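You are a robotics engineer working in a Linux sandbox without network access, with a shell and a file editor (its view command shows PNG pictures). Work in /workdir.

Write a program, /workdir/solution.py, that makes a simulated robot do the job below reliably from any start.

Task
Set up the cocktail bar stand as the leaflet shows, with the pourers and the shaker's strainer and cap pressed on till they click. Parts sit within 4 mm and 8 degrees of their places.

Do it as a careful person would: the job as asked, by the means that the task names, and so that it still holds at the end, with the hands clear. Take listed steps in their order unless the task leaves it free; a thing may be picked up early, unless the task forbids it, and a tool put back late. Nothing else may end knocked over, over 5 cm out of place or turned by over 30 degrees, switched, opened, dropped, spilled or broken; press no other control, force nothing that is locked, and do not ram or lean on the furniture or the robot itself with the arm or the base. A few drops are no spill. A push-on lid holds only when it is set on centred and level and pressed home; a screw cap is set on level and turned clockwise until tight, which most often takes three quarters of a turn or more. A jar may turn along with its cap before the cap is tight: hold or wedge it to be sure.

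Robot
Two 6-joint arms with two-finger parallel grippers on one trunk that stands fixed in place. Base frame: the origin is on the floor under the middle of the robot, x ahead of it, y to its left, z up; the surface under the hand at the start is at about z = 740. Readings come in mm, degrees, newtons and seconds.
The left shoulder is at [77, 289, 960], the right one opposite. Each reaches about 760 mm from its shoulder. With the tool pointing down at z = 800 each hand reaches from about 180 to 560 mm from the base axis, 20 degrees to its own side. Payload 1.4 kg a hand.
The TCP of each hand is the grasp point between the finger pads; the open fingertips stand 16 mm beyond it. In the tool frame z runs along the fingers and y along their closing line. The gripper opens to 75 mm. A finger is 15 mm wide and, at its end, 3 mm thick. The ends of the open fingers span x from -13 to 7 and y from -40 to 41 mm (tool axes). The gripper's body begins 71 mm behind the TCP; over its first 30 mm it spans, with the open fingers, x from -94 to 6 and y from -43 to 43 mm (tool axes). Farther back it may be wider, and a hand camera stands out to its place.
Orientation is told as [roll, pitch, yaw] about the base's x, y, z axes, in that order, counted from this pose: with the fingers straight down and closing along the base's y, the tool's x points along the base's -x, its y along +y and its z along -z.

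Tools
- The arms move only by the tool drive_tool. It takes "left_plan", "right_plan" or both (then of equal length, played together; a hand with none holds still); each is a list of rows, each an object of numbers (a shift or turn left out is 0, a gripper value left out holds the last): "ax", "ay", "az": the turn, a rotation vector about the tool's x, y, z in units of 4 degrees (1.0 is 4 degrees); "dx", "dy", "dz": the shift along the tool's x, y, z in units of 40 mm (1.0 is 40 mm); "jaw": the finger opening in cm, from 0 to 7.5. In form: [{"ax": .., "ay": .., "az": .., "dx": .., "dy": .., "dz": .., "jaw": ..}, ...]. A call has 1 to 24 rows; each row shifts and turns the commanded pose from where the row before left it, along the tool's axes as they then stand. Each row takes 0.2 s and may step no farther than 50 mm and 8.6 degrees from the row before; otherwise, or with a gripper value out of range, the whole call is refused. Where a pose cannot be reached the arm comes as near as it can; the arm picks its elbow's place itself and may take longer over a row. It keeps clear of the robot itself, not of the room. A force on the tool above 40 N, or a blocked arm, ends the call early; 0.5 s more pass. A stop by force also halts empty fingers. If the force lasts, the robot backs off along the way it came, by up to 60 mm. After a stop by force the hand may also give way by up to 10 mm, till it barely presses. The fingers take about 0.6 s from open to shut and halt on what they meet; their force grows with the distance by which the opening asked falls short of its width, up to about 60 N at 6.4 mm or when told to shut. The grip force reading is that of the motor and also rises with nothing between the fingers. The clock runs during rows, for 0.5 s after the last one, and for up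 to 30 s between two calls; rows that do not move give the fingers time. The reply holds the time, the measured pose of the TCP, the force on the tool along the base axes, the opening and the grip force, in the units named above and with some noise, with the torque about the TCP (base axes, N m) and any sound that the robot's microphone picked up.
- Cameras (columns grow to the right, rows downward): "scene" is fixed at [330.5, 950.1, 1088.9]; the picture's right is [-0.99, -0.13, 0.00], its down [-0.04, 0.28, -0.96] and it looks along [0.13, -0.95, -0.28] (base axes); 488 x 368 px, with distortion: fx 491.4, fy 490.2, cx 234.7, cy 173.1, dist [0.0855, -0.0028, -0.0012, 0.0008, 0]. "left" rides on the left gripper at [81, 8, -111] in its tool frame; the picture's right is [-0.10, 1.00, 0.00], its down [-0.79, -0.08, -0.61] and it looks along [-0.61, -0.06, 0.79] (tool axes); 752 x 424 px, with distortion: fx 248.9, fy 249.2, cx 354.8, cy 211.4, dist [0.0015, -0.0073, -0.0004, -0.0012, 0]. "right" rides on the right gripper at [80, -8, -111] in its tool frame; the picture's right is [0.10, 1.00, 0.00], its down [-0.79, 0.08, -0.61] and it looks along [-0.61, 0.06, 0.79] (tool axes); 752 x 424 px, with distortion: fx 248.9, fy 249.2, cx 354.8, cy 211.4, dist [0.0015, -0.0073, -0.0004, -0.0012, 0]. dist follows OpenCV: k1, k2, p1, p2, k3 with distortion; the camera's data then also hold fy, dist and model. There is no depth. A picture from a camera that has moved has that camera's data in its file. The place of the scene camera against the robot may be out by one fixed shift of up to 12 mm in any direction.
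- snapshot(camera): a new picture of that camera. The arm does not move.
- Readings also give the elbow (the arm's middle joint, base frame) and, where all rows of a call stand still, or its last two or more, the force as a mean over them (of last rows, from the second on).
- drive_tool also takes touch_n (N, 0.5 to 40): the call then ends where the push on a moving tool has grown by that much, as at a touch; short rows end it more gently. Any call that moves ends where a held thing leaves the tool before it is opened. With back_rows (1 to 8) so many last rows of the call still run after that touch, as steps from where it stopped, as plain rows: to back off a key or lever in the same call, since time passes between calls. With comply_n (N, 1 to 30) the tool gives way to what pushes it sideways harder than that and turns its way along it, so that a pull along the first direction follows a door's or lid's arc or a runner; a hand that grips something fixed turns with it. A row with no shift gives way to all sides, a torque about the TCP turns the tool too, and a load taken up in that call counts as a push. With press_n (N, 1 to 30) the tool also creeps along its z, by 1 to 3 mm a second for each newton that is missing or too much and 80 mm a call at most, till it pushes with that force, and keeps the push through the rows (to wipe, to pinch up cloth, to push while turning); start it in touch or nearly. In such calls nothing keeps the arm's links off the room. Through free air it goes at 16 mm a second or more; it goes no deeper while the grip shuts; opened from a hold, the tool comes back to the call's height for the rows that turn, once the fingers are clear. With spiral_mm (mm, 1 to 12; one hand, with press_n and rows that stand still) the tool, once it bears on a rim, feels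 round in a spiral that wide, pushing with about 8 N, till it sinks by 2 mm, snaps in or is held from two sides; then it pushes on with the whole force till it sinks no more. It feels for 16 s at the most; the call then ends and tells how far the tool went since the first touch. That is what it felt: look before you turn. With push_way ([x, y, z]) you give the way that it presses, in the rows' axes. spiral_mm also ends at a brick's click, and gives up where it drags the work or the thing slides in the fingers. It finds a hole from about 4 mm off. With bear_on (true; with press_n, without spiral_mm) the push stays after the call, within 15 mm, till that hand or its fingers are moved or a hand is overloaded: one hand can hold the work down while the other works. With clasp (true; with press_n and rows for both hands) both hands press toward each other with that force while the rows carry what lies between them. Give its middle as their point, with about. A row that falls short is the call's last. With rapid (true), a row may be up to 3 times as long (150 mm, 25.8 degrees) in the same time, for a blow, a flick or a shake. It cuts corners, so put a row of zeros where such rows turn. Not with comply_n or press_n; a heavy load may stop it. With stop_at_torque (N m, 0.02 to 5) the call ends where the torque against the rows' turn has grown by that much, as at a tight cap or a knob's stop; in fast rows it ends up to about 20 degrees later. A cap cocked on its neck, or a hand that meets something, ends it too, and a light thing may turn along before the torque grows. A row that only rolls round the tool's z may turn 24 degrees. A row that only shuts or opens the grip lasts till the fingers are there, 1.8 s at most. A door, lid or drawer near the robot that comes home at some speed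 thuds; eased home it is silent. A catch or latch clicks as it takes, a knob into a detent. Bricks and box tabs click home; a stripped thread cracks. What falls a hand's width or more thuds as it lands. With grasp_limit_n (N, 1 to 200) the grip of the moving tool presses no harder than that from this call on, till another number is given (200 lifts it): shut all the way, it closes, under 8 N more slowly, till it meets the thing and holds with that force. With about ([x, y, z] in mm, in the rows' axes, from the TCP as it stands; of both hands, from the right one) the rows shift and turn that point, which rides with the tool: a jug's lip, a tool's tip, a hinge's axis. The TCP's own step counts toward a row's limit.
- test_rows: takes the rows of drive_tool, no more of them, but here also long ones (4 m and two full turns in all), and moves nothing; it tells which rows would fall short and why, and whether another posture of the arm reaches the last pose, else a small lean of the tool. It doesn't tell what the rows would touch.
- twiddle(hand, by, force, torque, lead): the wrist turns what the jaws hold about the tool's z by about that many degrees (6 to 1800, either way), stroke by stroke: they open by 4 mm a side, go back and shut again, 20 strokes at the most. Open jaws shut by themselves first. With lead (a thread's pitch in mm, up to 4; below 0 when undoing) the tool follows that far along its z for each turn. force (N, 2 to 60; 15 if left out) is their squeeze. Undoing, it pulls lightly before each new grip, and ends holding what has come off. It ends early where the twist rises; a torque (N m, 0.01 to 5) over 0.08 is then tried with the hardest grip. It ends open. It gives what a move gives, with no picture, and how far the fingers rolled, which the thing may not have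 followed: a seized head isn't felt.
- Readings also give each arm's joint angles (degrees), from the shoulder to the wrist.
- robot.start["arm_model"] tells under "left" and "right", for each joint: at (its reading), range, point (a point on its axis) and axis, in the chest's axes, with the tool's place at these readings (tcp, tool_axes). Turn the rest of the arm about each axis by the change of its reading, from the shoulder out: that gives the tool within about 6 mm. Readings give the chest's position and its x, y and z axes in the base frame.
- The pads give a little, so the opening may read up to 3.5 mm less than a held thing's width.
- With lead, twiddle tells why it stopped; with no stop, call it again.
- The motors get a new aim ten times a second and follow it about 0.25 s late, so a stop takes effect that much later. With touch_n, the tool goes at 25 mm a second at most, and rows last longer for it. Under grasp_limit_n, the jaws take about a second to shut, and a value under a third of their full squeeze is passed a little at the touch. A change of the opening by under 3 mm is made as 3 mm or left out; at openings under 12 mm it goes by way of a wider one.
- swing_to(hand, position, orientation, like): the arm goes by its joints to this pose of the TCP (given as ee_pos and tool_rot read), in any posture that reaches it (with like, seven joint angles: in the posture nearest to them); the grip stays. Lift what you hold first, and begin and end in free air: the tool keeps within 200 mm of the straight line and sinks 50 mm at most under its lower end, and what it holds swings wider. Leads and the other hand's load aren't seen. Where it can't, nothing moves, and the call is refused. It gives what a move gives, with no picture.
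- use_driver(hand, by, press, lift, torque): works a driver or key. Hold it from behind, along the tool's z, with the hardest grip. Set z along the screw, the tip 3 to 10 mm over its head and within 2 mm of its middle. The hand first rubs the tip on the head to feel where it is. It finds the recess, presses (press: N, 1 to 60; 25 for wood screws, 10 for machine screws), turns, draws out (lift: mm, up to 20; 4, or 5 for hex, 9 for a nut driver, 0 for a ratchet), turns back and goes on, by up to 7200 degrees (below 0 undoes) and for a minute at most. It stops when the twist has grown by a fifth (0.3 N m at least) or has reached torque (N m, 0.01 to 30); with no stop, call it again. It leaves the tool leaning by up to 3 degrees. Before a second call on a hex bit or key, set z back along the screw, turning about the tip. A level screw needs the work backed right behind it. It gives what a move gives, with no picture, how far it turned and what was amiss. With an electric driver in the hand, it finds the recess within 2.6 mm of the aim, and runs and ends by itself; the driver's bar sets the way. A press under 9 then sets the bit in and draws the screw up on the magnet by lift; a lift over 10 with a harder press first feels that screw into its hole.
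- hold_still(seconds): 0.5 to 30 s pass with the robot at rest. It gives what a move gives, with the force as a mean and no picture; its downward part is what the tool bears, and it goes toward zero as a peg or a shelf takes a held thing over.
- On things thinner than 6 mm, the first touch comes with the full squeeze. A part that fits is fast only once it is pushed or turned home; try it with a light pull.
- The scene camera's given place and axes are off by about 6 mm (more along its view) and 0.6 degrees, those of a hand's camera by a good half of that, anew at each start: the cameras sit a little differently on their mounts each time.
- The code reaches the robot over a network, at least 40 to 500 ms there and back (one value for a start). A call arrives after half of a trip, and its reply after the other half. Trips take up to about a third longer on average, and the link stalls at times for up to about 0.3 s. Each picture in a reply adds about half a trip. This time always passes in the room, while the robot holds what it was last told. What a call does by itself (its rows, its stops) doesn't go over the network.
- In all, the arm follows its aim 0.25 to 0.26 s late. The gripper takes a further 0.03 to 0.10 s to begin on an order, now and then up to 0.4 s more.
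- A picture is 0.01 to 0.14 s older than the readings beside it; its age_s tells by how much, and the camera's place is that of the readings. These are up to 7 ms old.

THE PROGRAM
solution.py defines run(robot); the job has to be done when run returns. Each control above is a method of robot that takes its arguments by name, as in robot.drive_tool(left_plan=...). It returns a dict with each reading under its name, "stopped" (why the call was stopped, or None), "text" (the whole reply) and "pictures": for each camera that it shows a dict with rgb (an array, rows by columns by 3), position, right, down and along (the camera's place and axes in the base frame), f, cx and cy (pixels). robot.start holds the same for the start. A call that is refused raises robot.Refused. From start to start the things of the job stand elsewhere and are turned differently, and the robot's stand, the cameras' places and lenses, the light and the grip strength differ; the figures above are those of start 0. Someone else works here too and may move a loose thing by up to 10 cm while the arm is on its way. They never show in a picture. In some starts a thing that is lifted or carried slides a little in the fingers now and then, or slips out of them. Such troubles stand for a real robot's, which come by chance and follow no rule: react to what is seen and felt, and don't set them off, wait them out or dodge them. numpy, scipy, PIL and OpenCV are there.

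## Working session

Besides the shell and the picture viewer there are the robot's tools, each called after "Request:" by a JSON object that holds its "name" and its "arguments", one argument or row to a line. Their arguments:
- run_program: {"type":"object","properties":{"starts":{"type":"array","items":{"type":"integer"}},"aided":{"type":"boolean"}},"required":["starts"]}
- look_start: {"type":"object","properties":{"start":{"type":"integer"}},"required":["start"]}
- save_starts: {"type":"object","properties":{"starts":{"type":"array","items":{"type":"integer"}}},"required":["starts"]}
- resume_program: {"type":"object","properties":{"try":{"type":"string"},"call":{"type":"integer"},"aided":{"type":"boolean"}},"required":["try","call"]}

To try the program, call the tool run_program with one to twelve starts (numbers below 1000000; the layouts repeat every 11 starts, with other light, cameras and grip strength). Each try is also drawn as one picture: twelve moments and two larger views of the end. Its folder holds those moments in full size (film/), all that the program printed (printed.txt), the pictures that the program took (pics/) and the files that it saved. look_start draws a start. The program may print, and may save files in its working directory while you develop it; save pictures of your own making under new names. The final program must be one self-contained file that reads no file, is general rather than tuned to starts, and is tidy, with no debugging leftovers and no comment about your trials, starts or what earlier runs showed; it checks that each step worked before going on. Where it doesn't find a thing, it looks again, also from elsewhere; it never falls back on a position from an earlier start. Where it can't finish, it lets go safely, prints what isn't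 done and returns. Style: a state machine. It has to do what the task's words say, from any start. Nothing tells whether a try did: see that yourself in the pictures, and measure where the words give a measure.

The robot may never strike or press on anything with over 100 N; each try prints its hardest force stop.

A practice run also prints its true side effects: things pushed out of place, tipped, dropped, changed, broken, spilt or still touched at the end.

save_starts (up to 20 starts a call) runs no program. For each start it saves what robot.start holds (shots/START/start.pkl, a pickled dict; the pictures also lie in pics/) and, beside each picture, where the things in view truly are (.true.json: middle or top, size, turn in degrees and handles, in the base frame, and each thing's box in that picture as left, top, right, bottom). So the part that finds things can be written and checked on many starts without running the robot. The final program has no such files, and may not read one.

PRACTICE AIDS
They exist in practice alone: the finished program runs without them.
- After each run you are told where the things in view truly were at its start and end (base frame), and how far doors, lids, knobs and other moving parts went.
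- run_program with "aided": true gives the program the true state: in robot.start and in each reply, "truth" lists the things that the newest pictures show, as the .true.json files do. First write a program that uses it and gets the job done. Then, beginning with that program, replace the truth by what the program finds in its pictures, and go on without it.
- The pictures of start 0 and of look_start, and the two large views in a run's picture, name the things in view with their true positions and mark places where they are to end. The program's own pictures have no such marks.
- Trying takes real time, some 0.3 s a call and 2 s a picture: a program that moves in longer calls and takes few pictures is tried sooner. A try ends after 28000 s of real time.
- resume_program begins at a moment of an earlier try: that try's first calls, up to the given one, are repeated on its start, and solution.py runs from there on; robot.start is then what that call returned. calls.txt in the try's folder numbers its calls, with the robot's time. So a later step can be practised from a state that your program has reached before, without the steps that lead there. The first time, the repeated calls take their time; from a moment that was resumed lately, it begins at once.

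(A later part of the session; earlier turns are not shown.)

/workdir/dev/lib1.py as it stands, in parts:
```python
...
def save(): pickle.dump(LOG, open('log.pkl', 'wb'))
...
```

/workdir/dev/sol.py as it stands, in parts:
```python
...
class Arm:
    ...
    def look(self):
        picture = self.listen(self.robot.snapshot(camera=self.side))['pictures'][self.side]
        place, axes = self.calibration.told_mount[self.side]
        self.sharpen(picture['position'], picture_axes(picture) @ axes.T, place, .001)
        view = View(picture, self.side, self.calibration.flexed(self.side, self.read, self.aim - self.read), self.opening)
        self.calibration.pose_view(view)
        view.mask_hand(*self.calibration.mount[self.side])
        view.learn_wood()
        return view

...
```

Request:
{"name": "run_program", "arguments": {
  "starts": [306,307,308,309,310,311]
}}

```text
start 306: the program ran to its end; ended at 2181 s after 1273 calls; force stops 0; side effects: none; picture: runs/055_start306/film.png
truly, at the start (base frame, mm): orange bitters bottle middle [453.0, 463.0, 787.0], turned 104.0 degrees; green bitters bottle middle [372.0, 318.0, 787.0], turned -135.0 degrees; red bitters bottle middle [335.0, 91.0, 787.0], turned -91.0 degrees; olive pick middle [587.0, -285.0, 789.0], turned -89.0 degrees; olive pick middle [588.0, -329.0, 789.0], turned -89.0 degrees; olive pick middle [639.0, -132.0, 789.0], turned -89.0 degrees; olive pick middle [637.0, -177.0, 789.0], turned -89.0 degrees; steel stirrer middle [642.0, -239.0, 819.0], turned -89.0 degrees; wooden muddler middle [641.0, -306.0, 815.0], turned -89.0 degrees; olive jar middle [327.0, 443.0, 774.0], turned 16.0 degrees; steel jigger middle [487.0, 373.0, 765.0], turned -8.0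 degrees; shaker tin middle [458.0, -116.0, 790.0], turned -97.0 degrees; brass pourer middle [394.0, -21.0, 750.0], turned 161.0 degrees; brass pourer middle [368.0, -77.0, 750.0], turned 84.0 degrees; brass pourer middle [608.0, -51.0, 750.0], turned 121.0 degrees; shaker strainer middle [285.0, -243.0, 762.0], turned 9.0 degrees
truly, at the end (base frame, mm): orange bitters bottle middle [535.0, 222.0, 803.0], turned -92.0 degrees; green bitters bottle middle [536.0, 159.0, 803.0], turned -88.0 degrees; red bitters bottle middle [535.0, 94.0, 803.0], turned -88.0 degrees; olive pick middle [458.0, 200.0, 791.0], turned -37.0 degrees; olive pick middle [460.0, 235.0, 791.0], turned -58.0 degrees; olive pick middle [462.0, 136.0, 791.0], turned -77.0 degrees; olive pick middle [461.0, 170.0, 791.0], turned -49.0 degrees; steel stirrer middle [463.0, 23.0, 819.0], turned -66.0 degrees; wooden muddler middle [538.0, 41.0, 819.0], turned -48.0 degrees; olive jar middle [461.0, 76.0, 792.0], turned -23.0 degrees; steel jigger middle [459.0, -26.0, 785.0], turned -20.0 degrees; shaker tin middle [534.0, -20.0, 808.0], turned -107.0 degrees; brass pourer middle [536.0, 159.0, 861.0], turned -159.0 degrees; brass pourer middle [535.0, 222.0, 861.0], turned -147.0 degrees; brass pourer middle [535.0, 94.0, 861.0], turned -174.0 degrees; shaker strainer middle [534.0, -20.0, 871.0], turned 60.0 degrees
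The stand is set up.

start 307: the program ran to its end; ended at 3192 s after 1882 calls; force stops 0; side effects: none; picture: runs/055_start307/film.png
truly, at the start (base frame, mm): orange bitters bottle middle [367.0, 387.0, 787.0], turned -39.0 degrees; green bitters bottle middle [438.0, 485.0, 787.0], turned -44.0 degrees; red bitters bottle middle [378.0, 200.0, 787.0], turned 178.0 degrees; olive pick middle [562.0, -281.0, 789.0], turned -94.0 degrees; olive pick middle [559.0, -325.0, 789.0], turned -94.0 degrees; olive pick middle [626.0, -133.0, 789.0], turned -94.0 degrees; olive pick middle [620.0, -178.0, 789.0], turned -94.0 degrees; steel stirrer middle [620.0, -240.0, 819.0], turned -94.0 degrees; wooden muddler middle [613.0, -307.0, 815.0], turned -94.0 degrees; olive jar middle [533.0, 385.0, 774.0], turned -87.0 degrees; steel jigger middle [612.0, 431.0, 765.0], turned -168.0 degrees; shaker tin middle [409.0, -2.0, 790.0], turned 15.0 degrees; brass pourer middle [408.0, 54.0, 750.0], turned -3.0 degrees; brass pourer middle [651.0, -17.0, 750.0], turned 2.0 degrees; brass pourer middle [702.0, -257.0, 750.0], turned 174.0 degrees; shaker strainer middle [381.0, -124.0, 762.0], turned -33.0 degrees
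truly, at the end (base frame, mm): orange bitters bottle middle [585.0, 222.0, 803.0], turned -90.0 degrees; green bitters bottle middle [585.0, 158.0, 803.0], turned -91.0 degrees; red bitters bottle middle [585.0, 94.0, 803.0], turned -89.0 degrees; olive pick middle [510.0, 202.0, 791.0], turned -43.0 degrees; olive pick middle [510.0, 236.0, 791.0], turned -50.0 degrees; olive pick middle [511.0, 135.0, 791.0], turned -79.0 degrees; olive pick middle [510.0, 170.0, 791.0], turned -52.0 degrees; steel stirrer middle [512.0, 25.0, 819.0], turned -62.0 degrees; wooden muddler middle [587.0, 41.0, 819.0], turned -19.0 degrees; olive jar middle [511.0, 77.0, 792.0], turned -106.0 degrees; steel jigger middle [663.0, 328.0, 765.0], turned -112.0 degrees; shaker tin middle [584.0, -20.0, 808.0], turned -7.0 degrees; brass pourer middle [585.0, 222.0, 861.0], turned -177.0 degrees; brass pourer middle [585.0, 94.0, 861.0], turned 109.0 degrees; brass pourer middle [585.0, 158.0, 861.0], turned -178.0 degrees; shaker strainer middle [584.0, -20.0, 871.0], turned -43.0 degrees
red pourer: the hand has met something
jigger: stopped in row 7 (left hand): the held thing left the tool; the commanded pose is now the measured one
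jigger: the fingers did not close on the part
jigger: the part is lost
jigger: the part is not where it was
jigger: the fingers did not close on the part
jigger: the part is lost
jigger: the part was not found
pick 1: the part is not where it was
pick 1: the part is lost
Not done: jigger

start 308: the program ran to its end; ended at 2341 s after 1194 calls; force stops 0; side effects: none; picture: runs/055_start308/film.png
truly, at the start (base frame, mm): orange bitters bottle middle [461.0, 346.0, 787.0], turned -37.0 degrees; green bitters bottle middle [265.0, 479.0, 787.0], turned -162.0 degrees; red bitters bottle middle [371.0, 356.0, 787.0], turned 24.0 degrees; olive pick middle [472.0, -324.0, 789.0], turned -73.0 degrees; olive pick middle [485.0, -366.0, 789.0], turned -73.0 degrees; olive pick middle [481.0, -163.0, 789.0], turned -73.0 degrees; olive pick middle [491.0, -207.0, 789.0], turned -73.0 degrees; steel stirrer middle [512.0, -265.0, 819.0], turned -73.0 degrees; wooden muddler middle [530.0, -330.0, 815.0], turned -73.0 degrees; olive jar middle [594.0, 233.0, 774.0], turned 100.0 degrees; steel jigger middle [465.0, 442.0, 765.0], turned 160.0 degrees; shaker tin middle [331.0, -191.0, 790.0], turned -64.0 degrees; brass pourer middle [598.0, -91.0, 750.0], turned 14.0 degrees; brass pourer middle [606.0, -220.0, 750.0], turned 13.0 degrees; brass pourer middle [326.0, -425.0, 750.0], turned 27.0 degrees; shaker strainer middle [209.0, -222.0, 762.0], turned -150.0 degrees
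truly, at the end (base frame, mm): orange bitters bottle middle [485.0, 173.0, 803.0], turned -88.0 degrees; green bitters bottle middle [485.0, 109.0, 803.0], turned -93.0 degrees; red bitters bottle middle [486.0, 44.0, 803.0], turned -92.0 degrees; olive pick middle [411.0, 120.0, 791.0], turned 4.0 degrees; olive pick middle [411.0, 85.0, 791.0], turned -53.0 degrees; olive pick middle [410.0, 154.0, 791.0], turned -44.0 degrees; olive pick middle [410.0, 187.0, 791.0], turned -54.0 degrees; steel stirrer middle [413.0, -28.0, 819.0], turned -73.0 degrees; wooden muddler middle [488.0, -10.0, 819.0], turned -78.0 degrees; olive jar middle [411.0, 26.0, 792.0], turned 101.0 degrees; steel jigger middle [407.0, -76.0, 785.0], turned 140.0 degrees; shaker tin middle [484.0, -70.0, 808.0], turned -73.0 degrees; brass pourer middle [485.0, 109.0, 861.0], turned -180.0 degrees; brass pourer middle [486.0, 44.0, 861.0], turned -167.0 degrees; brass pourer middle [485.0, 173.0, 861.0], turned -144.0 degrees; shaker strainer middle [484.0, -70.0, 871.0], turned 111.0 degrees
The stand is set up.

start 309: the program ran to its end; ended at 2158 s after 1160 calls; force stops 0; side effects: none; picture: runs/055_start309/film.png
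truly, at the start (base frame, mm): orange bitters bottle middle [596.0, 350.0, 787.0], turned -60.0 degrees; green bitters bottle middle [374.0, 217.0, 787.0], turned 161.0 degrees; red bitters bottle middle [352.0, 320.0, 787.0], turned 128.0 degrees; olive pick middle [455.0, -387.0, 789.0], turned -94.0 degrees; olive pick middle [451.0, -431.0, 789.0], turned -94.0 degrees; olive pick middle [521.0, -240.0, 789.0], turned -95.0 degrees; olive pick middle [515.0, -285.0, 789.0], turned -94.0 degrees; steel stirrer middle [514.0, -347.0, 819.0], turned -94.0 degrees; wooden muddler middle [506.0, -414.0, 815.0], turned -94.0 degrees; olive jar middle [516.0, 254.0, 774.0], turned 45.0 degrees; steel jigger middle [330.0, 135.0, 765.0], turned 160.0 degrees; shaker tin middle [267.0, -246.0, 790.0], turned -172.0 degrees; brass pourer middle [578.0, -320.0, 750.0], turned 100.0 degrees; brass pourer middle [335.0, -60.0, 750.0], turned -72.0 degrees; brass pourer middle [400.0, -304.0, 750.0], turned -77.0 degrees; shaker strainer middle [233.0, -419.0, 762.0], turned 171.0 degrees
truly, at the end (base frame, mm): orange bitters bottle middle [485.0, 122.0, 803.0], turned -91.0 degrees; green bitters bottle middle [484.0, 59.0, 803.0], turned -91.0 degrees; red bitters bottle middle [485.0, -6.0, 803.0], turned -89.0 degrees; olive pick middle [410.0, 70.0, 791.0], turned -73.0 degrees; olive pick middle [407.0, 33.0, 791.0], turned -65.0 degrees; steel stirrer middle [413.0, -79.0, 819.0], turned -84.0 degrees; wooden muddler middle [487.0, -60.0, 819.0], turned -65.0 degrees; olive jar middle [411.0, -23.0, 792.0], turned 35.0 degrees; steel jigger middle [407.0, -126.0, 785.0], turned 110.0 degrees; shaker tin middle [484.0, -119.0, 808.0], turned -154.0 degrees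; brass pourer middle [484.0, 59.0, 861.0], turned 146.0 degrees; brass pourer middle [485.0, 122.0, 861.0], turned 124.0 degrees; brass pourer middle [485.0, -6.0, 861.0], turned 155.0 degrees; shaker strainer middle [484.0, -119.0, 871.0], turned 151.0 degrees; shaker cap middle [484.0, -119.0, 893.0], turned -58.0 degrees; banded pack of coasters middle [540.0, -530.0, 752.0], turned -90.0 degrees
orange pourer: the part is not where it was
orange pourer: the part is lost
The stand is set up.

start 310: the program ran to its end; ended at 2073 s after 1279 calls; force stops 0; side effects: none; picture: runs/055_start310/film.png
truly, at the start (base frame, mm): orange bitters bottle middle [666.0, 161.0, 787.0], turned -50.0 degrees; green bitters bottle middle [360.0, 241.0, 787.0], turned 96.0 degrees; red bitters bottle middle [492.0, 320.0, 787.0], turned -82.0 degrees; olive pick middle [518.0, -436.0, 789.0], turned -93.0 degrees; olive pick middle [515.0, -480.0, 789.0], turned -93.0 degrees; olive pick middle [580.0, -287.0, 789.0], turned -93.0 degrees; olive pick middle [575.0, -332.0, 789.0], turned -93.0 degrees; steel stirrer middle [575.0, -394.0, 819.0], turned -93.0 degrees; wooden muddler middle [570.0, -461.0, 815.0], turned -93.0 degrees; olive jar middle [287.0, 53.0, 774.0], turned 136.0 degrees; steel jigger middle [614.0, 237.0, 765.0], turned 87.0 degrees; shaker tin middle [717.0, -386.0, 790.0], turned 153.0 degrees; brass pourer middle [344.0, -106.0, 750.0], turned 7.0 degrees; brass pourer middle [608.0, -44.0, 750.0], turned -24.0 degrees; brass pourer middle [460.0, -450.0, 750.0], turned -95.0 degrees; shaker strainer middle [288.0, -212.0, 762.0], turned 37.0 degrees
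truly, at the end (base frame, mm): orange bitters bottle middle [535.0, 72.0, 803.0], turned -90.0 degrees; green bitters bottle middle [535.0, 8.0, 803.0], turned -92.0 degrees; red bitters bottle middle [535.0, -56.0, 803.0], turned -90.0 degrees; olive pick middle [459.0, 88.0, 791.0], turned -52.0 degrees; olive pick middle [460.0, 54.0, 791.0], turned -35.0 degrees; olive pick middle [460.0, -14.0, 791.0], turned -82.0 degrees; olive pick middle [460.0, 18.0, 791.0], turned -84.0 degrees; steel stirrer middle [457.0, -131.0, 819.0], turned -73.0 degrees; wooden muddler middle [537.0, -109.0, 819.0], turned -75.0 degrees; olive jar middle [461.0, -74.0, 792.0], turned 75.0 degrees; steel jigger middle [458.0, -176.0, 785.0], turned 66.0 degrees; shaker tin middle [534.0, -170.0, 808.0], turned 170.0 degrees; brass pourer middle [535.0, 8.0, 861.0], turned -169.0 degrees; brass pourer middle [535.0, 72.0, 861.0], turned 141.0 degrees; brass pourer middle [535.0, -56.0, 861.0], turned -164.0 degrees; shaker strainer middle [534.0, -170.0, 871.0], turned -24.0 degrees
The stand is set up.

start 311: the program ran to its end; ended at 1944 s after 1185 calls; force stops 0; side effects: none; picture: runs/055_start311/film.png
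truly, at the start (base frame, mm): orange bitters bottle middle [393.0, 351.0, 787.0], turned 3.0 degrees; green bitters bottle middle [200.0, 181.0, 787.0], turned -129.0 degrees; red bitters bottle middle [560.0, 339.0, 787.0], turned -73.0 degrees; olive pick middle [445.0, -367.0, 789.0], turned -100.0 degrees; olive pick middle [437.0, -410.0, 789.0], turned -100.0 degrees; olive pick middle [524.0, -226.0, 789.0], turned -100.0 degrees; olive pick middle [514.0, -271.0, 789.0], turned -100.0 degrees; steel stirrer middle [507.0, -332.0, 819.0], turned -100.0 degrees; wooden muddler middle [493.0, -398.0, 815.0], turned -100.0 degrees; olive jar middle [287.0, -44.0, 774.0], turned -32.0 degrees; steel jigger middle [392.0, 291.0, 765.0], turned -176.0 degrees; shaker tin middle [244.0, -221.0, 790.0], turned -120.0 degrees; brass pourer middle [619.0, -443.0, 750.0], turned -124.0 degrees; brass pourer middle [557.0, -98.0, 750.0], turned -24.0 degrees; brass pourer middle [327.0, -151.0, 750.0], turned 180.0 degrees; shaker strainer middle [649.0, -310.0, 762.0], turned 164.0 degrees
truly, at the end (base frame, mm): orange bitters bottle middle [485.0, 122.0, 803.0], turned -92.0 degrees; green bitters bottle middle [485.0, 58.0, 803.0], turned -91.0 degrees; red bitters bottle middle [485.0, -6.0, 803.0], turned -87.0 degrees; olive pick middle [411.0, 138.0, 791.0], turned -59.0 degrees; olive pick middle [408.0, 104.0, 791.0], turned -39.0 degrees; olive pick middle [410.0, 33.0, 791.0], turned -99.0 degrees; olive pick middle [411.0, 70.0, 791.0], turned -90.0 degrees; steel stirrer middle [413.0, -77.0, 819.0], turned -89.0 degrees; wooden muddler middle [488.0, -59.0, 819.0], turned -101.0 degrees; olive jar middle [411.0, -24.0, 792.0], turned -81.0 degrees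; steel jigger middle [407.0, -126.0, 785.0], turned 163.0 degrees; shaker tin middle [484.0, -120.0, 808.0], turned -97.0 degrees; brass pourer middle [485.0, -6.0, 861.0], turned -154.0 degrees; brass pourer middle [485.0, 58.0, 861.0], turned -168.0 degrees; brass pourer middle [485.0, 122.0, 861.0], turned 160.0 degrees; shaker strainer middle [484.0, -120.0, 871.0], turned 156.0 degrees
The stand is set up.
```

```bash
cd /workdir; ls runs/055_start307 | head; cat runs/055_start307/printed.txt; wc -l runs/055_start307/calls.txt; grep -n -i "left the tool\|stopped" runs/055_start307/calls.txt | head -20; ls runs/055_start307/pics | wc -l
```

```text
calls.txt
film
film.png
pics
printed.txt
solution.py
red pourer: the hand has met something
jigger: stopped in row 7 (left hand): the held thing left the tool; the commanded pose is now the measured one
jigger: the fingers did not close on the part
jigger: the part is lost
jigger: the part is not where it was
jigger: the fingers did not close on the part
jigger: the part is lost
jigger: the part was not found
pick 1: the part is not where it was
pick 1: the part is lost
Not done: jigger
1882 runs/055_start307/calls.txt
944
```

```bash
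cd /workdir; ./dev/py - <<'E' 2>/dev/null || python3 - <<'E2'
E
from PIL import Image
im=Image.open('/workdir/runs/055_start307/film.png').convert('RGB');print(im.size)
im.thumbnail((1400,1400));im.save('/workdir/v/a.jpg',quality=85)
E2
python3 -c "
from PIL import Image
im=Image.open('/workdir/runs/055_start307/film.png').convert('RGB');print(im.size)
im.thumbnail((1400,1400));im.save('/workdir/v/a.jpg',quality=85)"
```

```text
(1280, 1000)
```

View /workdir/v/a.jpg

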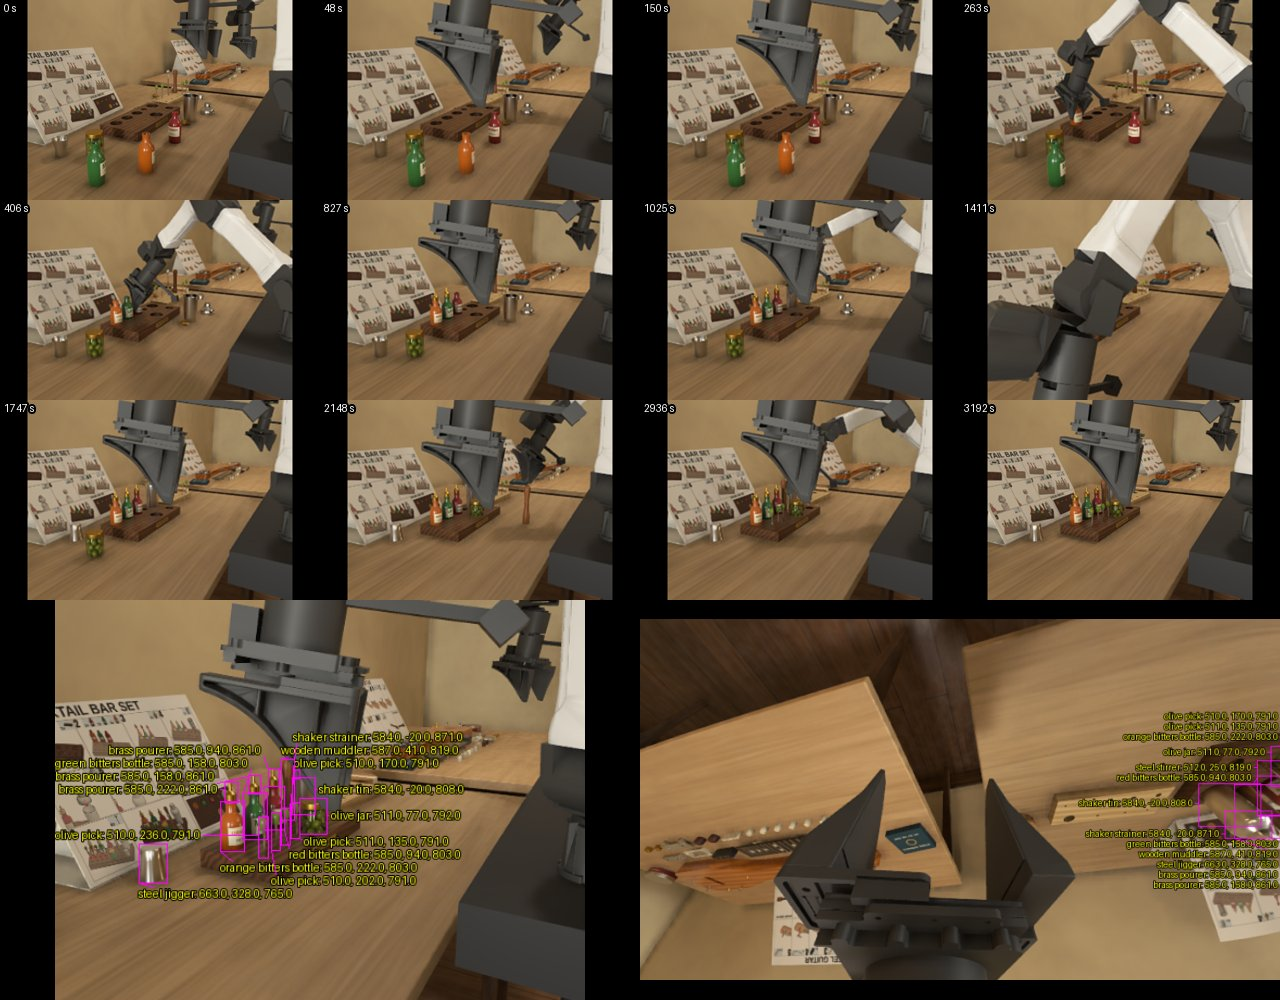

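```bash
cd /workdir; sed -n 1,3p runs/055_start307/calls.txt | cut -c1-300; ls runs/055_start307/pics | head -5; ls runs/055_start307/film; cat dev/src/l_machine.py | wc -l; wc -l dev/src/*.py
```

```text
1 0.8 s swing_to
2 1.6 s swing_to
3 3.1 s drive_tool
000_left.json
000_left.png
000_right.json
000_right.png
000_scene.json
00_0s.png
01_48s.png
02_150s.png
03_263s.png
04_406s.png
05_827s.png
06_1025s.png
07_1411s.png
08_1747s.png
09_2148s.png
10_2936s.png
11_3192s.png
526
   123 dev/src/a_kin.py
   290 dev/src/b_shapes.py
   174 dev/src/c_view.py
   164 dev/src/d_calib.py
   264 dev/src/e_find.py
   263 dev/src/f_move.py
    68 dev/src/g_room.py
   212 dev/src/h_plan.py
   271 dev/src/i_world.py
   147 dev/src/j_handle.py
   158 dev/src/k_job.py
   526 dev/src/l_machine.py
  2660 total
```

```bash
cd /workdir; cat dev/src/l_machine.py
```

```text
# ---------------------------------------------------------------- the state machine

class Job:
    """Each state is a method that does one thing, checks it, and names the next state."""

    PATIENCE = 9
    LABEL_TOLERANCE = np.radians(4)
    AIMS_OFF = (0, 0, 1, -1, 0, 2, -2, 1, -1, 0, 3, -3)

    def __init__(self, robot):
        self.world = World(robot)
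        self.setbacks, self.twists = dict.fromkeys([None, *STEPS], 0), dict.fromkeys(STEPS, 0)
        self.step = self.part = self.route = self.arm = self.grip = self.axes = self.spot = self.place = self.vouched = None
        self.after_grasp, self.in_hand, self.attempts, self.clicks = None, False, 0, {}
        self.to_fetch, self.cleared, self.doubted, self.askew, self.tried, self.reviews = [], [], [], [], [], 0
        self.early = self.misjudged = self.disturbed = False

    # ------------------------------------------------------------ deciding what to do

    def survey(self):
        self.world.survey(min(20 * self.setbacks[None], 40))
        self.to_fetch = [part for part in self.world.parts if walled_in(self.world, part)]
        return self.choose

    def is_done(self, step):
        part = self.world.seated(step.name)
        return part is not None and part.done

    def can_try(self, step):
        return self.setbacks[step.name] < self.PATIENCE and (step.base is None or self.is_done(STEPS[step.base]))

    def choose(self):
        self.early = bool(self.to_fetch)
        for parts, state in ((self.to_fetch, self.plan_fetch), (self.doubted, self.make_sure), (self.askew, self.plan_straighten)):
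            if parts:
                self.part = parts.pop()
                self.step = next(step for step in STEPS.values() if step.kind is self.part.kind and self.part.seat in (None, step.name))
                return state
        self.part, self.step = None, next((step for step in STEPS.values() if not self.is_done(step) and self.can_try(step)), None)
        if self.step is None:
            return self.review if self.disturbed and self.reviews < 4 else self.finish
        if self.world.lost:
            return self.search
        self.part = self.world.seated(self.step.name)
        return self.plan if self.part is None else self.plan_press if self.step.base else self.check_label

    def search(self):
        self.world.search(*self.world.lost.pop())
        return self.choose

    def plan(self):
        world, step = self.world, self.step
        parts = [part for part in world.parts if part.kind is step.kind and not part.seat]
        if not parts:
            world.lost.append((step.kind, None))
            self.setbacks[step.name] += 2
            raise Trouble('the part was not found')
        if step.kind.shape is BOTTLE:
            parts[0].body = sight_label(world, parts[0])
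        plans = []
        for staged in (False, True):
            for part in parts:
                if not staged or min(plan[0] for plan in plans) > 16:
                    route = routes(world, step, part, staged)
                    plans.append((*route.first_pick(present_spot(part), self.noise(), self.tried), route, part))
        cost, self.arm, self.grip, spin, self.route, self.part = min(plans, key=lambda plan: plan[0])
        say(step.name, 'cost', round(cost, 1), self.arm.side, 'axis', self.grip.held.axis, 'at', self.part.body.middle)  #dbg
        if cost > 45:
            self.to_fetch = [part for part in in_the_way(world, self.part) if part.kind not in self.cleared][:1]
            self.cleared += [part.kind for part in self.to_fetch]
        return self.choose if self.to_fetch else self.start_grasp(cost, spin, self.lift)

    def any_route(self):
        route = routes(self.world, self.step, self.part, True)
        return route.stop_short() if self.early else route

    def plan_fetch(self):
        """Put a part down in the open before its turn: one that would be walled in later, or one that is in the way."""
        self.route = self.any_route()
        cost, self.arm, self.grip, spin = self.route.first_pick(present_spot(self.part), 0, self.tried)
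        say('fetch', self.part.kind.name, 'cost', round(cost, 1), self.arm.side, 'axis', self.grip.held.axis, 'at', self.part.body.middle)  #dbg
        return self.start_grasp(cost, spin, self.lift)

    def noise(self):
        """After a setback, chance has a say in the plan, so that a way that failed is not simply repeated."""
        return 1.5 * self.setbacks[self.step.name]

    def plan_in_seat(self, goal, after_grasp):
        """Choose a grip on a seated part that also suits it as the body `goal`."""
        self.route = Route(self.world.arms, SEATED_GRIPS[goal.shape], [Spot(goal)], self.world.obstacles(self.part))
        cost, self.arm, self.grip, spin = self.route.first_pick(Spot(self.part.body), self.noise(), self.tried)
        say('  regrip cost', round(cost, 1), self.arm.side, 'axis', self.grip.held.axis)  #dbg
        return self.start_grasp(cost, spin, after_grasp)

    def plan_press(self):
        self.part.done = self.world.clicks() > self.clicks[self.step.name]
        return self.choose if self.part.done else self.plan_in_seat(self.part.body, self.press)

    def plan_straighten(self):
        self.place = Body(self.part.kind.shape, seat_of(self.world, self.step).body.foot, UP, self.part.body.front)
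        return self.plan_in_seat(self.place, self.twist)

    def start_grasp(self, cost, spin, after_grasp):
        if not np.isfinite(cost):
            raise Trouble('no arm can take the part')
        self.axes, self.after_grasp, self.spot = self.grip.poses(self.part.body, spin)[1], after_grasp, None
        self.tried.append(self.axes)
        return self.approach

    # ------------------------------------------------------------ picking up

    def approach(self):
        world, part = self.world, self.part
        tcp, axes = nearest_pose(self.grip, part.body, self.axes)
        tcp = tcp + way_out(part.body, axes) + hover_height(part.body, self.grip, axes) * UP
        world.travel(self.arm, tcp, axes, jaw=self.grip.opening)
        view = self.arm.look()
        body = spot_check(world, part, view, 9 + self.setbacks[self.step.name])
        if body is None and part is not self.vouched and in_sight(view, part.body.edges(view.eye)[0], world.solids(part)).mean() > .3:
            raise Trouble('the part is not where it was')
        part.body, self.vouched = body or part.body, None
        return self.grasp

    def grasp(self):
        arm, grip, body = self.arm, self.grip, self.part.body
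        tcp, axes = nearest_pose(grip, body, self.axes)
        self.disturbed, aside = True, way_out(body, axes)
        arm.slide(tcp + aside + (hover_height(body, grip, axes) - 12) * UP, axes, 4)
        if arm.pose[0][2] > tcp[2] + 30:
            arm.feel_down(tcp + aside + 18 * UP, axes)
        arm.line_up(tcp, axes, PADS, 3, (1.2, 1.2, 2.5, .025, .025, .04), 5, 6)
        arm.sink(PADS, (tcp + axes @ PADS)[2] - 2.5 * grip.rough)
        say('  at grip', *perr(arm, tcp, axes, PADS))  #dbg
        short = (arm.place_of(PADS) - tcp - axes @ PADS)[2]
        if short > (10 if body.lies else 5):
            raise Blocked('the hand did not get down to the part')
        # Fingertips that stop short of a lying part rest on its floor, so it lies higher than was thought.
        body = body.moved(shift=max(short - 4, 0) * body.lies * UP)
        arm.set_jaw(0)
        say('  closed', arm.opening, round(grip.width, 1))  #dbg
        if body.lies and body.shape in (TIN, JIGGER) and arm.opening > 25 and abs(arm.opening + 1 - grip.width) > 3:
            self.part.body = body.moved(turn(np.pi * UP), 0, body.middle)
            raise Trouble('the part lies the other way round')
        if not max(grip.width - 6, grip.width / 2 - 1.5) < arm.opening < grip.width + 4:
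            raise Trouble('the fingers did not close on the part')
        held = grip.held if grip.rough else body.seen_from(*arm.pose)
        off_centre = held.middle[1] if abs(held.axis[1]) > .9 else held.at((PADS - held.foot) @ held.axis)[1]
        self.grip, self.in_hand, self.tried = grip.holding(held.moved(shift=[0, -off_centre, 0])), True, []
        return self.after_grasp

    def look_in_hand(self, hanging):
        view = self.arm.look()
        if self.step.entry is not PIN:
            held = refit_held(self.world, self.part, self.grip.held, view, hanging * (1.15 if self.misjudged else 1.5))
            say('   held', held.foot - self.grip.held.foot, ang(held.axes @ self.grip.held.axes.T), truth(self.part.kind, held.carried(*self.arm.pose)))  #dbg
            keep(view, ('held_' if hanging else 'try_') + self.part.kind.name, held=held, was=self.grip.held, mount=self.arm.calibration.mount[self.arm.side])  #dbg
            self.grip = self.grip.holding(held)
        return view

    def lift(self):
        """Raise the part straight up. Out of a hole it goes by short, checked steps, since it would jam if it tilted."""
        arm, foot, rise = self.arm, self.grip.held.foot, present_spot(self.part).rise + 5
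        tcp, axes = arm.pose
        aside = way_out(self.part.body, axes)
        if aside.any():
            tcp = tcp + aside
            arm.slide(tcp + 4 * UP, axes, 4, free=False)

        def risen():
            return (arm.place_of(foot) - tcp - axes @ foot)[2]

        for _ in range(20):
            if risen() > rise - 15 or rise < 20:
                break
            arm.settle(tcp + (risen() + 8) * UP, axes, foot, (2., 2., 3., .015, .015, .08), 1, give=.06)
            say('    rise', *perr(arm, tcp, axes, foot))  #dbg
        else:
            self.in_hand = False
            raise Trouble('the part sticks in its hole')
        arm.lift(rise - risen(), 5)
        with contextlib.suppress(OutOfReach):
            arm.settle(tcp + rise * UP, axes, foot, (15, 15, 8, .2, .2, .2), 3, give=.06)
        say('  risen', *perr(arm, tcp, axes, foot))  #dbg
        self.look_in_hand(True)
        return self.carry

    # ------------------------------------------------------------ putting in

    def go_over(self, cost, spot, spin):
        say('  put cost', round(cost, 1), spot.body.foot, spot.body.axis)  #dbg
        if not np.isfinite(cost):
            raise Trouble('there is no spot for the part in this grip')
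        self.spot, self.attempts, self.misjudged, self.clicks[self.step.name] = spot, 0, False, self.world.clicks()
        tcp, self.axes = self.grip.poses(spot.body, spin)
        self.world.travel(self.arm, tcp + spot.rise * UP, self.axes, self.part, self.grip.held)
        return self.set_down if not spot.depth else self.sight_tip if self.step.entry is PIN else self.insert

    def carry(self):
        return self.go_over(*self.route.next_put(self.arm, self.grip, self.noise()))

    def put_away(self):
        """Free the hand on the table. A part that can't stand is set on its foot only if it can't be laid down."""
        spots = table_spots(self.world, self.part, True, True)
        costs = np.array([stance_costs(self.arm, self.grip, spot, self.world.obstacles(self.part))
                          + 30 * (spot.body.lies == spot.body.shape.stands) for spot in spots])
        spot, spin = np.unravel_index(costs.argmin(), costs.shape)
        return self.go_over(costs[spot, spin], spots[spot], SPINS[spin])

    def level_part(self):
        """Turn the tool so that the part, as it now sits in it, is upright, if the arm reaches that."""
        tcp, axes = nearest_pose(self.grip, self.spot.body, self.axes)
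        if joint_room(self.arm.joints_for(tcp + [0 * UP, self.spot.rise * UP], np.array([axes] * 2))).min() > 1:
            self.axes = axes

    def along(self):
        """The level direction in which the camera looks, and so tells least."""
        return unit(np.cross(UP, self.axes[:, 1]))

    def sight_place(self, hanging):
        view = self.look_in_hand(hanging)
        off = self.AIMS_OFF[self.attempts] * self.step.entry.stride * self.along()
        self.place = find_place(self.world, self.part, self.spot, self.grip.held, view).moved(shift=off)
        self.level_part()

    def mouth(self):
        return self.place.at(self.spot.depth)

    def sunk(self):
        """How far the foot is below the socket's mouth."""
        return self.mouth()[2] - self.arm.place_of(self.grip.held.foot)[2]

    def lengthen(self, amount):
        """The part stands out of the fingers by that much more than was thought."""
        self.grip = self.grip.holding(self.grip.held.moved(shift=-amount * self.grip.held.axis))

    def entry_way(self):
        """The way to draw the foot, a new one for each try. A tall part is drawn across, since it would swing between the pads."""
        arm, held, along = self.arm, self.grip.held, self.along()
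        tall = (PADS - held.foot) @ held.axis > 60
        first, second = (np.cross(UP, along), along) if tall else (along, np.cross(UP, along))

        def ease(way):
            tcp, axes, _ = self.step.entry.path(held, self.axes, self.mouth(), way)
            joints = arm.joints_for(tcp, axes)
            gaps, _ = clearance(self.world.obstacles(self.part), arm.side, joints, tcp, axes, self.grip.balls)
            return min(joint_room(joints).min(), 8, gaps.min() + 2.5)

        ways = sorted(((ease(way) + 4 * liked, way) for liked, way in ((1, first), (1, -first), (0, second), (0, -second))
                       if ease(way) > .5), key=lambda choice: -choice[0])
        if not ways:
            raise OutOfReach('there is no room to work the part in')
        return ways[self.attempts % min(len(ways), 2 + self.attempts // 4)][1]

    def insert(self):
        arm, entry = self.arm, self.step.entry
        self.sight_place(True)
        held, way = self.grip.held, self.entry_way()
        tcp, axes, forces = entry.path(held, self.axes, self.mouth(), way)
        start = tcp[0] + held.shape.profile[0, 1] * np.sin(entry.tilt) * UP
        arm.slide(start + 10 * UP, axes[0], 4, pivot=held.foot)
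        arm.line_up(start, axes[0], held.foot, 4, (1., 1., 2.5, .03, .03, .05), 6)
        arm.sink(held.foot, self.mouth()[2] - 4.5)
        touch = self.sunk()
        say('  touch', 'way', round(way @ self.along()), (arm.place_of(held.foot) - self.mouth()) @ np.column_stack([way, np.cross(UP, way), UP]))  #dbg
        if touch < -4.5:
            return self.withdraw
        arm.trace(arm.joints_for(tcp - touch * UP, axes), free=False, load=arm.loading(forces, held.foot))
        self.sight_place(False)
        say('    foot', (arm.place_of(self.grip.held.foot) - self.mouth()) @ np.column_stack([way, np.cross(UP, way), UP]), arm.reply[arm.side + '_contact_force'])  #dbg
        return self.lower if self.sunk() > max(3, min(touch, 4) + 2.2) else self.withdraw

    def sight_tip(self):
        """A pin's tip shows best high over the stand's front edge, where the steel mirrors the light table."""
        world, arm, held, views = self.world, self.arm, self.grip.held, []
        for tcp in tip_stations(world, arm, self.part, held, self.axes):
            with contextlib.suppress(OutOfReach):
                world.travel(arm, tcp, self.axes, self.part, held)
                views.append(arm.look())
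        if views:
            self.grip = self.grip.holding(refit_tip(arm, held, views))
            seen = self.grip.held  #dbg
            say('  tip', len(views), seen.foot - held.foot, truth(self.part.kind, seen.carried(*arm.pose)), 'mine', seen.carried(*arm.pose).axis * 57.3)  #dbg
            for view in views: keep(view, 'tip_' + self.part.kind.name, held=seen, was=held, mount=arm.calibration.mount[arm.side])  #dbg
        self.level_part()
        world.travel(arm, self.spot.body.foot + self.spot.rise * UP - self.axes @ self.grip.held.foot, self.axes, self.part, self.grip.held)
        return self.peck

    def peck(self):
        """Aim the tip at the hole along the shoulder's arc, and dip it in."""
        arm, foot = self.arm, self.grip.held.foot
        for tries in (0, 10, 6, 6):
            self.sight_place(True)
            before = arm.read
            left = arm.line_up(self.mouth() - self.axes @ foot, self.axes, foot, 5, (.6, .6, 2.5, .05, .05, .2), tries)
            if tries and left < 1.3 and np.abs(arm.read - before).max() < .01:
                break
        arm.sink(foot, self.mouth()[2] - 8, 5)
        say('  peck', round(left, 1), (arm.place_of(foot) - self.mouth()) @ np.column_stack([self.along(), self.axes[:, 1], UP]))  #dbg
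        return self.lower if self.sunk() > 6 else self.withdraw

    def withdraw(self):
        """Back off for another try. Where the foot came to rest tells how far it stands out of the fingers."""
        self.attempts += 1
        sunk = self.sunk()
        self.misjudged = not -5 < sunk < self.spot.depth + 4
        self.lengthen(.8 * np.clip(-.5 - sunk, -3, 5))
        self.arm.relax()
        self.arm.lift(14 + max(sunk, 0), 4)
        if self.attempts >= (len(self.AIMS_OFF) if self.step.entry is PIN else 7):
            raise Trouble('the part does not go in')
        return self.sight_tip if self.step.entry is PIN else self.insert

    def lower(self):
        arm, held = self.arm, self.grip.held
        tcp = self.place.foot - self.axes @ held.foot
        arm.trace(arm.line(tcp - 3 * UP, self.axes, 2, held.foot), free=False, load=arm.loading(-self.step.entry.push * UP, held.foot))
        aimed_at = self.mouth()
        self.sight_place(False)
        say('    foot', arm.place_of(self.grip.held.foot) - self.mouth(), arm.reply[arm.side + '_contact_force'])  #dbg
        off = norm((arm.place_of(self.grip.held.foot) - [aimed_at, self.mouth()])[:, :2]).min()
        if off > 9 or not self.step.entry.enough * self.spot.depth < self.sunk() < self.spot.depth + 7:
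            return self.withdraw
        self.take_spot()
        return self.release

    def take_spot(self):
        """The part that was held is now in the socket."""
        self.part.body = Body(self.part.kind.shape, self.spot.body.foot, UP, self.grip.held.carried(*self.arm.pose).front)
        if self.spot is self.route.spots[0]:
            self.part.seat = self.step.name
            self.part.done = self.step.base is None and self.part.kind.shape is not BOTTLE

    def press(self):
        """Push in ever harder pulses till the click. A soft arm that keeps up a hard push counts as blocked."""
        arm, part, step = self.arm, self.part, self.step
        load, part.body = arm.loading(-UP, self.grip.held.foot), seat_of(self.world, step).body
        if part.kind.shape is POURER:
            self.world.seated(step.base).done = False
        places = []
        for force in range(8, 33, 4):
            arm.drive([arm.read + arm.trail[:, 0] + push * load for push in (force, force, force, 8)])
            say('  press', force, arm.place_of(self.grip.held.foot) - part.body.foot, round(arm.reply[arm.side + '_contact_force'][2]))  #dbg
            if self.world.clicks() > self.clicks[step.name]:
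                part.done = True
                return self.release
            places.append(arm.place_of(self.grip.held.foot))
            if norm(places[-1] - places[0]) > 9:
                raise Trouble('the fingers slide on the part')
        raise Trouble('the part did not click')

    def set_down(self):
        arm, goal = self.arm, self.spot.body
        self.look_in_hand(True)
        self.level_part()
        tcp = goal.foot - self.axes @ self.grip.held.foot
        arm.slide(tcp + 5 * UP, self.axes, 3, free=False)
        arm.sink(PADS, (tcp + self.axes @ PADS)[2] - 4, 3)
        body = self.grip.held.carried(*arm.pose)
        self.part.body = Body(body.shape, goal.foot + (body.middle - goal.middle) * [1, 1, 0], goal.axis, body.front)
        say('  set down', body.foot - self.spot.body.foot, body.axis)  #dbg
        return self.release

    def release(self):
        arm = self.arm
        arm.relax()
        self.in_hand = False
        arm.set_jaw(self.grip.opening)
        arm.lift(hover_height(self.part.body, self.grip, arm.pose[1]), 6)
        return self.inspect

    # ------------------------------------------------------------ checking

    def inspect(self):
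        """Look at a part that has been let go. One that can't stand, and is in no hole, has toppled and must be found anew."""
        body = self.part.body
        if not (body.lies or body.shape.stands or self.part.seat or self.spot and self.spot.depth):
            self.world.lose(self.part)
            return self.choose
        body = spot_check(self.world, self.part, self.arm.look(), 7)
        if body is None:
            return self.make_sure
        if not self.part.seat:
            self.part.body = body
        return self.choose

    def make_sure(self):
        """Look at a part in doubt from three sides. That either vouches for its place, corrects it, or gives it up for lost."""
        world, part = self.world, self.part
        views = world.look_closely(part.kind, part.body)
        if len(views) < 2:
            return self.choose
        if part.seat:
            world.follow_stand(views)
        score, body = confirm(views, part.kind, part.body, world.solids(part))
        say('  make sure', round(score, 2), body.middle - part.body.middle, truth(part.kind, body))  #dbg
        off = norm(body.middle - part.body.middle)
        if (not score or off > 16) if part.seat else (score < min(.28 + .04 * self.setbacks[self.step.name], .5) or off > 24):
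            world.lose(part)
            self.part = None
            raise Trouble('the part is lost')
        self.vouched = part if off < 7 else None
        if not part.seat or self.step.base and not part.done:
            part.body = body
        return self.choose

    def check_label(self):
        part = self.part
        seen = sight_label(self.world, part)
        part.body = Body(BOTTLE, seat_of(self.world, self.step).body.foot, UP, seen.front)
        error = wrap(self.world.stand.yaw - np.arctan2(*-seen.front[1::-1]))
        say('  label error', np.degrees(error).round(1), truth(part.kind, seen), 'stand', np.degrees(self.world.calibration.state[2]).round(1))  #dbg
        part.done = abs(error) < self.LABEL_TOLERANCE
        if part.done:
            return self.choose
        self.twists[self.step.name] += 1
        if self.twists[self.step.name] > 15:
            raise Trouble('the label does not come to the front')
        self.place = part.body.moved(turn(np.clip(error, -.7, .7) * UP), 0, part.body.foot)
        return self.plan_in_seat(self.place, self.twist)

    def twist(self):
        """Turn a seated part to face as `place` does. It is raised a little, which also frees one that is wedged askew."""
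        arm, foot = self.arm, self.grip.held.foot
        tcp, axes = self.grip.poses(Body(self.part.kind.shape, arm.place_of(foot), UP, self.place.front), np.eye(3))
        self.part.body = self.place
        arm.slide(tcp + 3 * UP, axes, 4, free=False, pivot=foot)
        arm.settle(tcp + 2 * UP, axes, PADS, (2, 2, 2.5, .04, .04, .015), 4)
        return self.release

    def review(self):
        """Look the whole stand over for parts that are missing or askew. The first time, each label is checked again."""
        world, parts = self.world, [part for part in self.world.parts if part.seat]
        self.reviews, self.disturbed = self.reviews + 1, False
        tops = np.array([part.body.at(part.kind.heights[-1]) for part in parts])
        views = parts and world.look_at(tops, 5, distances=(190, 270), height=110)
        if not views:
            return self.finish
        world.follow_stand(views)
        squared, offsets = [view for view in views if square_up(world, view)], {}
        for part in parts:
            step = STEPS[part.seat]
            part.body = Body(part.kind.shape, seat_of(world, step).body.foot, UP, part.body.front)
            score, body = confirm(squared, part.kind, part.body, world.solids(part))
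            say('  review', part.seat, round(score, 2), body.middle - part.body.middle, truth(part.kind, part.body))  #dbg
            offsets[part.seat] = norm((body.middle - part.body.middle)[:2])
            if score < .6 and not step.base:
                self.doubted.append(part)
            part.done &= self.reviews > 1 or part.kind.shape is not BOTTLE
        self.askew = [part for part in parts if STEPS[part.seat].entry is WELL and part not in self.doubted
                      and all(offsets.get(name, np.inf) > 4 for name in stack_on(part.seat))]
        return self.choose

    # ------------------------------------------------------------ mending and ending

    def note(self, trouble):
        name = self.step and self.step.name
        print(f'{name or "the stand"}: {trouble}')
        self.setbacks[name] += 1
        if self.setbacks[name] > self.PATIENCE + 6:
            return self.report
        if isinstance(trouble, Blocked):
            self.doubted += [part for part in self.world.could_be_at(self.world.active.pose[0]) if part not in (self.part, *self.doubted)]
        if self.step:
            return self.recover
        return self.choose if self.world.parts else self.survey

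    def recover(self):
        arm, part = self.arm, self.part
        if part is None:
            return self.choose
        if self.in_hand:
            return self.release if part.seat else self.try_again if arm.opening > self.grip.width / 2 else self.after_slip
        if arm is self.world.active:
            self.back_off()
        return self.make_sure

    def back_off(self):
        arm, body = self.arm, self.part.body
        arm.relax()
        arm.set_jaw(max(arm.opening, self.grip.opening))
        arm.lift(min(body.at(body.shape.length)[2] + 50 - arm.pose[0][2], 70), 6)

    def try_again(self):
        """The part is still in the hand: try anew, every other time by way of the table."""
        arm, setbacks = self.arm, self.setbacks[self.step.name]
        arm.relax()
        if setbacks > self.PATIENCE + 3:
            arm.sink(self.grip.held.foot, TABLE, 8)
            self.part.body = self.grip.held.carried(*arm.pose)
            return self.release
        arm.lift(min(TABLE + 150 - arm.place_of(self.grip.held.foot)[2], 35), 5)
        self.look_in_hand(True)
        self.route = self.any_route()
        return self.carry if self.can_try(self.step) and (setbacks % 2 or self.step.entry is PIN) else self.put_away

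    def after_slip(self):
        """The part has left the hand. Right over a socket it may have fallen in."""
        part, spot = self.part, self.spot
        part.body, self.in_hand = self.grip.held.carried(*self.arm.pose), False
        fell_in = spot and spot.depth and spot.body.shape is part.kind.shape and norm((part.body.foot - spot.body.foot)[:2]) < 12
        if fell_in:
            self.take_spot()
        else:
            self.world.lose(part)
        self.back_off()
        return self.make_sure if fell_in else self.choose

    def finish(self):
        self.world.park()
        return self.report

    def report(self):
        undone = [name for name, step in STEPS.items() if not self.is_done(step)]
        print('Not done: ' + ', '.join(undone) if undone else 'The stand is set up.')


def run(robot):
    job = Job(robot)
    state = job.survey
    while state:
        try:
            state = state()
        except (Trouble, robot.Refused, ValueError, IndexError, cv2.error) as trouble:
            state = job.note(trouble)
```

```bash
cd /workdir; awk '$2>1300 && $2<1900' runs/055_start307/calls.txt | awk '{print $1,$2,$4}' | tr '\n' ';' | sed 's/drive_tool/d/g; s/snapshot/s/g; s/swing_to/w/g' | cut -c1-5000; ls runs/055_start307/pics | grep png | tr '\n' ' ' | cut -c1-600
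```

```text
716 1302.1 d;717 1302.2 s;718 1304.8 d;719 1304.9 s;720 1307.0 d;721 1307.0 s;722 1309.5 d;723 1309.6 s;724 1312.2 d;725 1312.3 s;726 1317.5 d;727 1320.1 d;728 1320.2 s;729 1322.7 d;730 1322.7 s;731 1325.8 d;732 1325.9 s;733 1326.7 w;734 1331.3 d;735 1331.4 s;736 1335.6 d;737 1335.7 s;738 1338.5 d;739 1338.5 s;740 1349.7 d;741 1350.5 w;742 1353.7 d;743 1353.7 s;744 1359.2 d;745 1361.2 d;746 1361.2 s;747 1366.7 d;748 1368.1 d;749 1368.2 s;750 1377.5 d;751 1377.6 s;752 1382.1 d;753 1382.1 s;754 1383.0 w;755 1386.8 d;756 1386.9 s;757 1402.5 d;758 1402.6 s;759 1404.3 d;760 1405.7 d;761 1406.8 d;762 1408.8 d;763 1410.8 d;764 1412.0 d;765 1412.8 d;766 1414.0 d;767 1416.2 d;768 1417.8 d;769 1417.8 s;770 1420.9 d;771 1421.0 s;772 1426.5 d;773 1429.6 d;774 1429.7 s;775 1430.9 w;776 1432.3 d;777 1432.3 s;778 1437.9 d;779 1440.5 d;780 1440.6 s;781 1445.6 d;782 1445.7 s;783 1450.6 d;784 1450.7 s;785 1456.2 d;786 1457.2 d;787 1457.3 s;788 1459.2 w;789 1462.8 d;790 1462.9 s;791 1467.0 d;792 1467.1 s;793 1472.0 d;794 1472.1 s;795 1480.6 d;796 1480.6 s;797 1483.7 d;798 1483.8 s;799 1489.2 d;800 1490.4 d;801 1490.5 s;802 1491.3 w;803 1496.9 d;804 1498.9 d;805 1498.9 s;806 1503.0 d;807 1503.1 s;808 1504.9 d;809 1505.0 s;810 1507.2 d;811 1507.3 s;812 1512.8 d;813 1512.9 s;814 1518.5 d;815 1520.5 d;816 1520.6 s;817 1521.4 w;818 1526.9 d;819 1528.2 d;820 1528.3 s;821 1534.6 d;822 1534.7 s;823 1540.0 d;824 1540.0 s;825 1542.9 d;826 1543.0 s;827 1550.7 d;828 1550.8 s;829 1556.4 d;830 1556.5 s;831 1557.3 w;832 1562.8 d;833 1564.2 d;834 1564.2 s;835 1572.5 d;836 1572.6 s;837 1575.0 d;838 1575.1 s;839 1576.9 d;840 1577.0 s;841 1579.5 d;842 1579.5 s;843 1582.0 d;844 1582.1 s;845 1583.9 d;846 1584.0 s;847 1588.8 d;848 1588.9 s;849 1589.8 w;850 1594.8 d;851 1594.9 s;852 1598.8 d;853 1598.9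 s;854 1604.0 d;855 1604.1 s;856 1608.9 d;857 1611.5 d;858 1611.6 s;859 1615.0 d;860 1615.1 s;861 1619.2 d;862 1619.3 s;863 1620.1 w;864 1624.2 d;865 1624.3 s;866 1635.2 d;867 1635.3 s;868 1638.5 d;869 1638.6 s;870 1640.1 d;871 1640.1 s;872 1645.5 d;873 1646.9 d;874 1648.1 d;875 1649.3 d;876 1650.5 d;877 1650.6 s;878 1651.5 d;879 1652.3 d;880 1653.0 d;881 1655.5 d;882 1655.5 s;883 1658.0 d;884 1658.0 s;885 1659.3 d;886 1659.4 s;887 1661.9 d;888 1663.3 d;889 1664.6 d;890 1665.8 d;891 1665.9 s;892 1669.6 d;893 1671.2 d;894 1672.0 d;895 1672.8 d;896 1673.7 d;897 1674.4 d;898 1675.4 d;899 1677.4 d;900 1678.6 d;901 1679.4 d;902 1680.5 d;903 1682.7 d;904 1683.6 w;905 1686.8 d;906 1686.8 s;907 1689.5 d;908 1689.6 s;909 1691.0 d;910 1691.1 s;911 1694.9 d;912 1695.0 s;913 1697.6 d;914 1697.7 s;915 1701.3 d;916 1701.4 s;917 1705.3 d;918 1705.4 s;919 1709.9 d;920 1710.0 s;921 1714.9 d;922 1715.0 s;923 1715.8 w;924 1721.2 d;925 1722.8 d;926 1722.9 s;927 1725.7 d;928 1725.8 s;929 1731.1 d;930 1731.2 s;931 1736.8 d;932 1739.9 d;933 1740.0 s;934 1741.7 d;935 1741.7 s;936 1742.6 w;937 1747.0 d;938 1752.4 d;939 1753.1 d;940 1753.2 s;941 1755.8 w;942 1761.2 d;943 1762.0 d;944 1767.4 d;945 1769.6 d;946 1769.7 s;947 1772.3 d;948 1772.4 s;949 1777.9 d;950 1779.5 d;951 1779.6 s;952 1785.3 d;953 1785.4 s;954 1786.2 w;955 1791.7 d;956 1792.5 d;957 1792.6 s;958 1797.0 d;959 1797.1 s;960 1803.8 d;961 1808.5 d;962 1808.6 s;963 1810.1 d;964 1810.2 s;965 1811.8 d;966 1811.9 s;967 1816.0 d;968 1816.1 s;969 1816.9 w;970 1820.2 d;971 1820.3 s;972 1823.6 d;973 1823.7 s;974 1825.3 d;975 1825.4 s;976 1830.5 d;977 1833.3 d;978 1833.3 s;979 1835.2 d;980 1835.3 s;981 1839.0 d;982 1839.1 s;983 1844.6 d;984 1845.6 d;985 1845.6 s;986 1847.7 d;987 1847.8 s;988 1851.6 d;989 1851.7 s;990 1852.5 w;991 1855.1 d;992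 1855.2 s;993 1864.5 d;994 1864.5 s;995 1868.2 d;996 1868.3 s;997 1870.6 d;998 1870.6 s;999 1877.7 d;1000 1879.0 d;1001 1879.1 s;1002 1882.6 d;1003 1882.7 s;1004 1886.2 d;1005 1886.3 s;1006 1887.1 w;1007 1888.9 d;1008 1889.0 s;1009 1890.8 d;1010 1890.9 s;1011 1893.7 d;1012 1893.8 s;1013 1895.8 d;1014 1895.9 s;1015 1898.1 d;1016 1898.2 s;
000_left.png 000_right.png 000_scene.png 006_left.png 008_left.png 011_left.png 013_left.png 016_left.png 018_left.png 021_left.png 023_left.png 027_right.png 029_right.png 032_right.png 034_right.png 037_right.png 039_right.png 042_right.png 044_right.png 047_right.png 049_right.png 053_right.png 055_right.png 057_right.png 060_right.png 062_right.png 064_right.png 068_left.png 072_left.png 074_left.png 076_left.png 079_left.png 081_left.png 084_left.png 086_left.png 089_left.png 094_right.png 096_right.png 099_right.png 1002_left.png 1008_right.png 1010_right.png 1013_right.png 1015_right.pn
```

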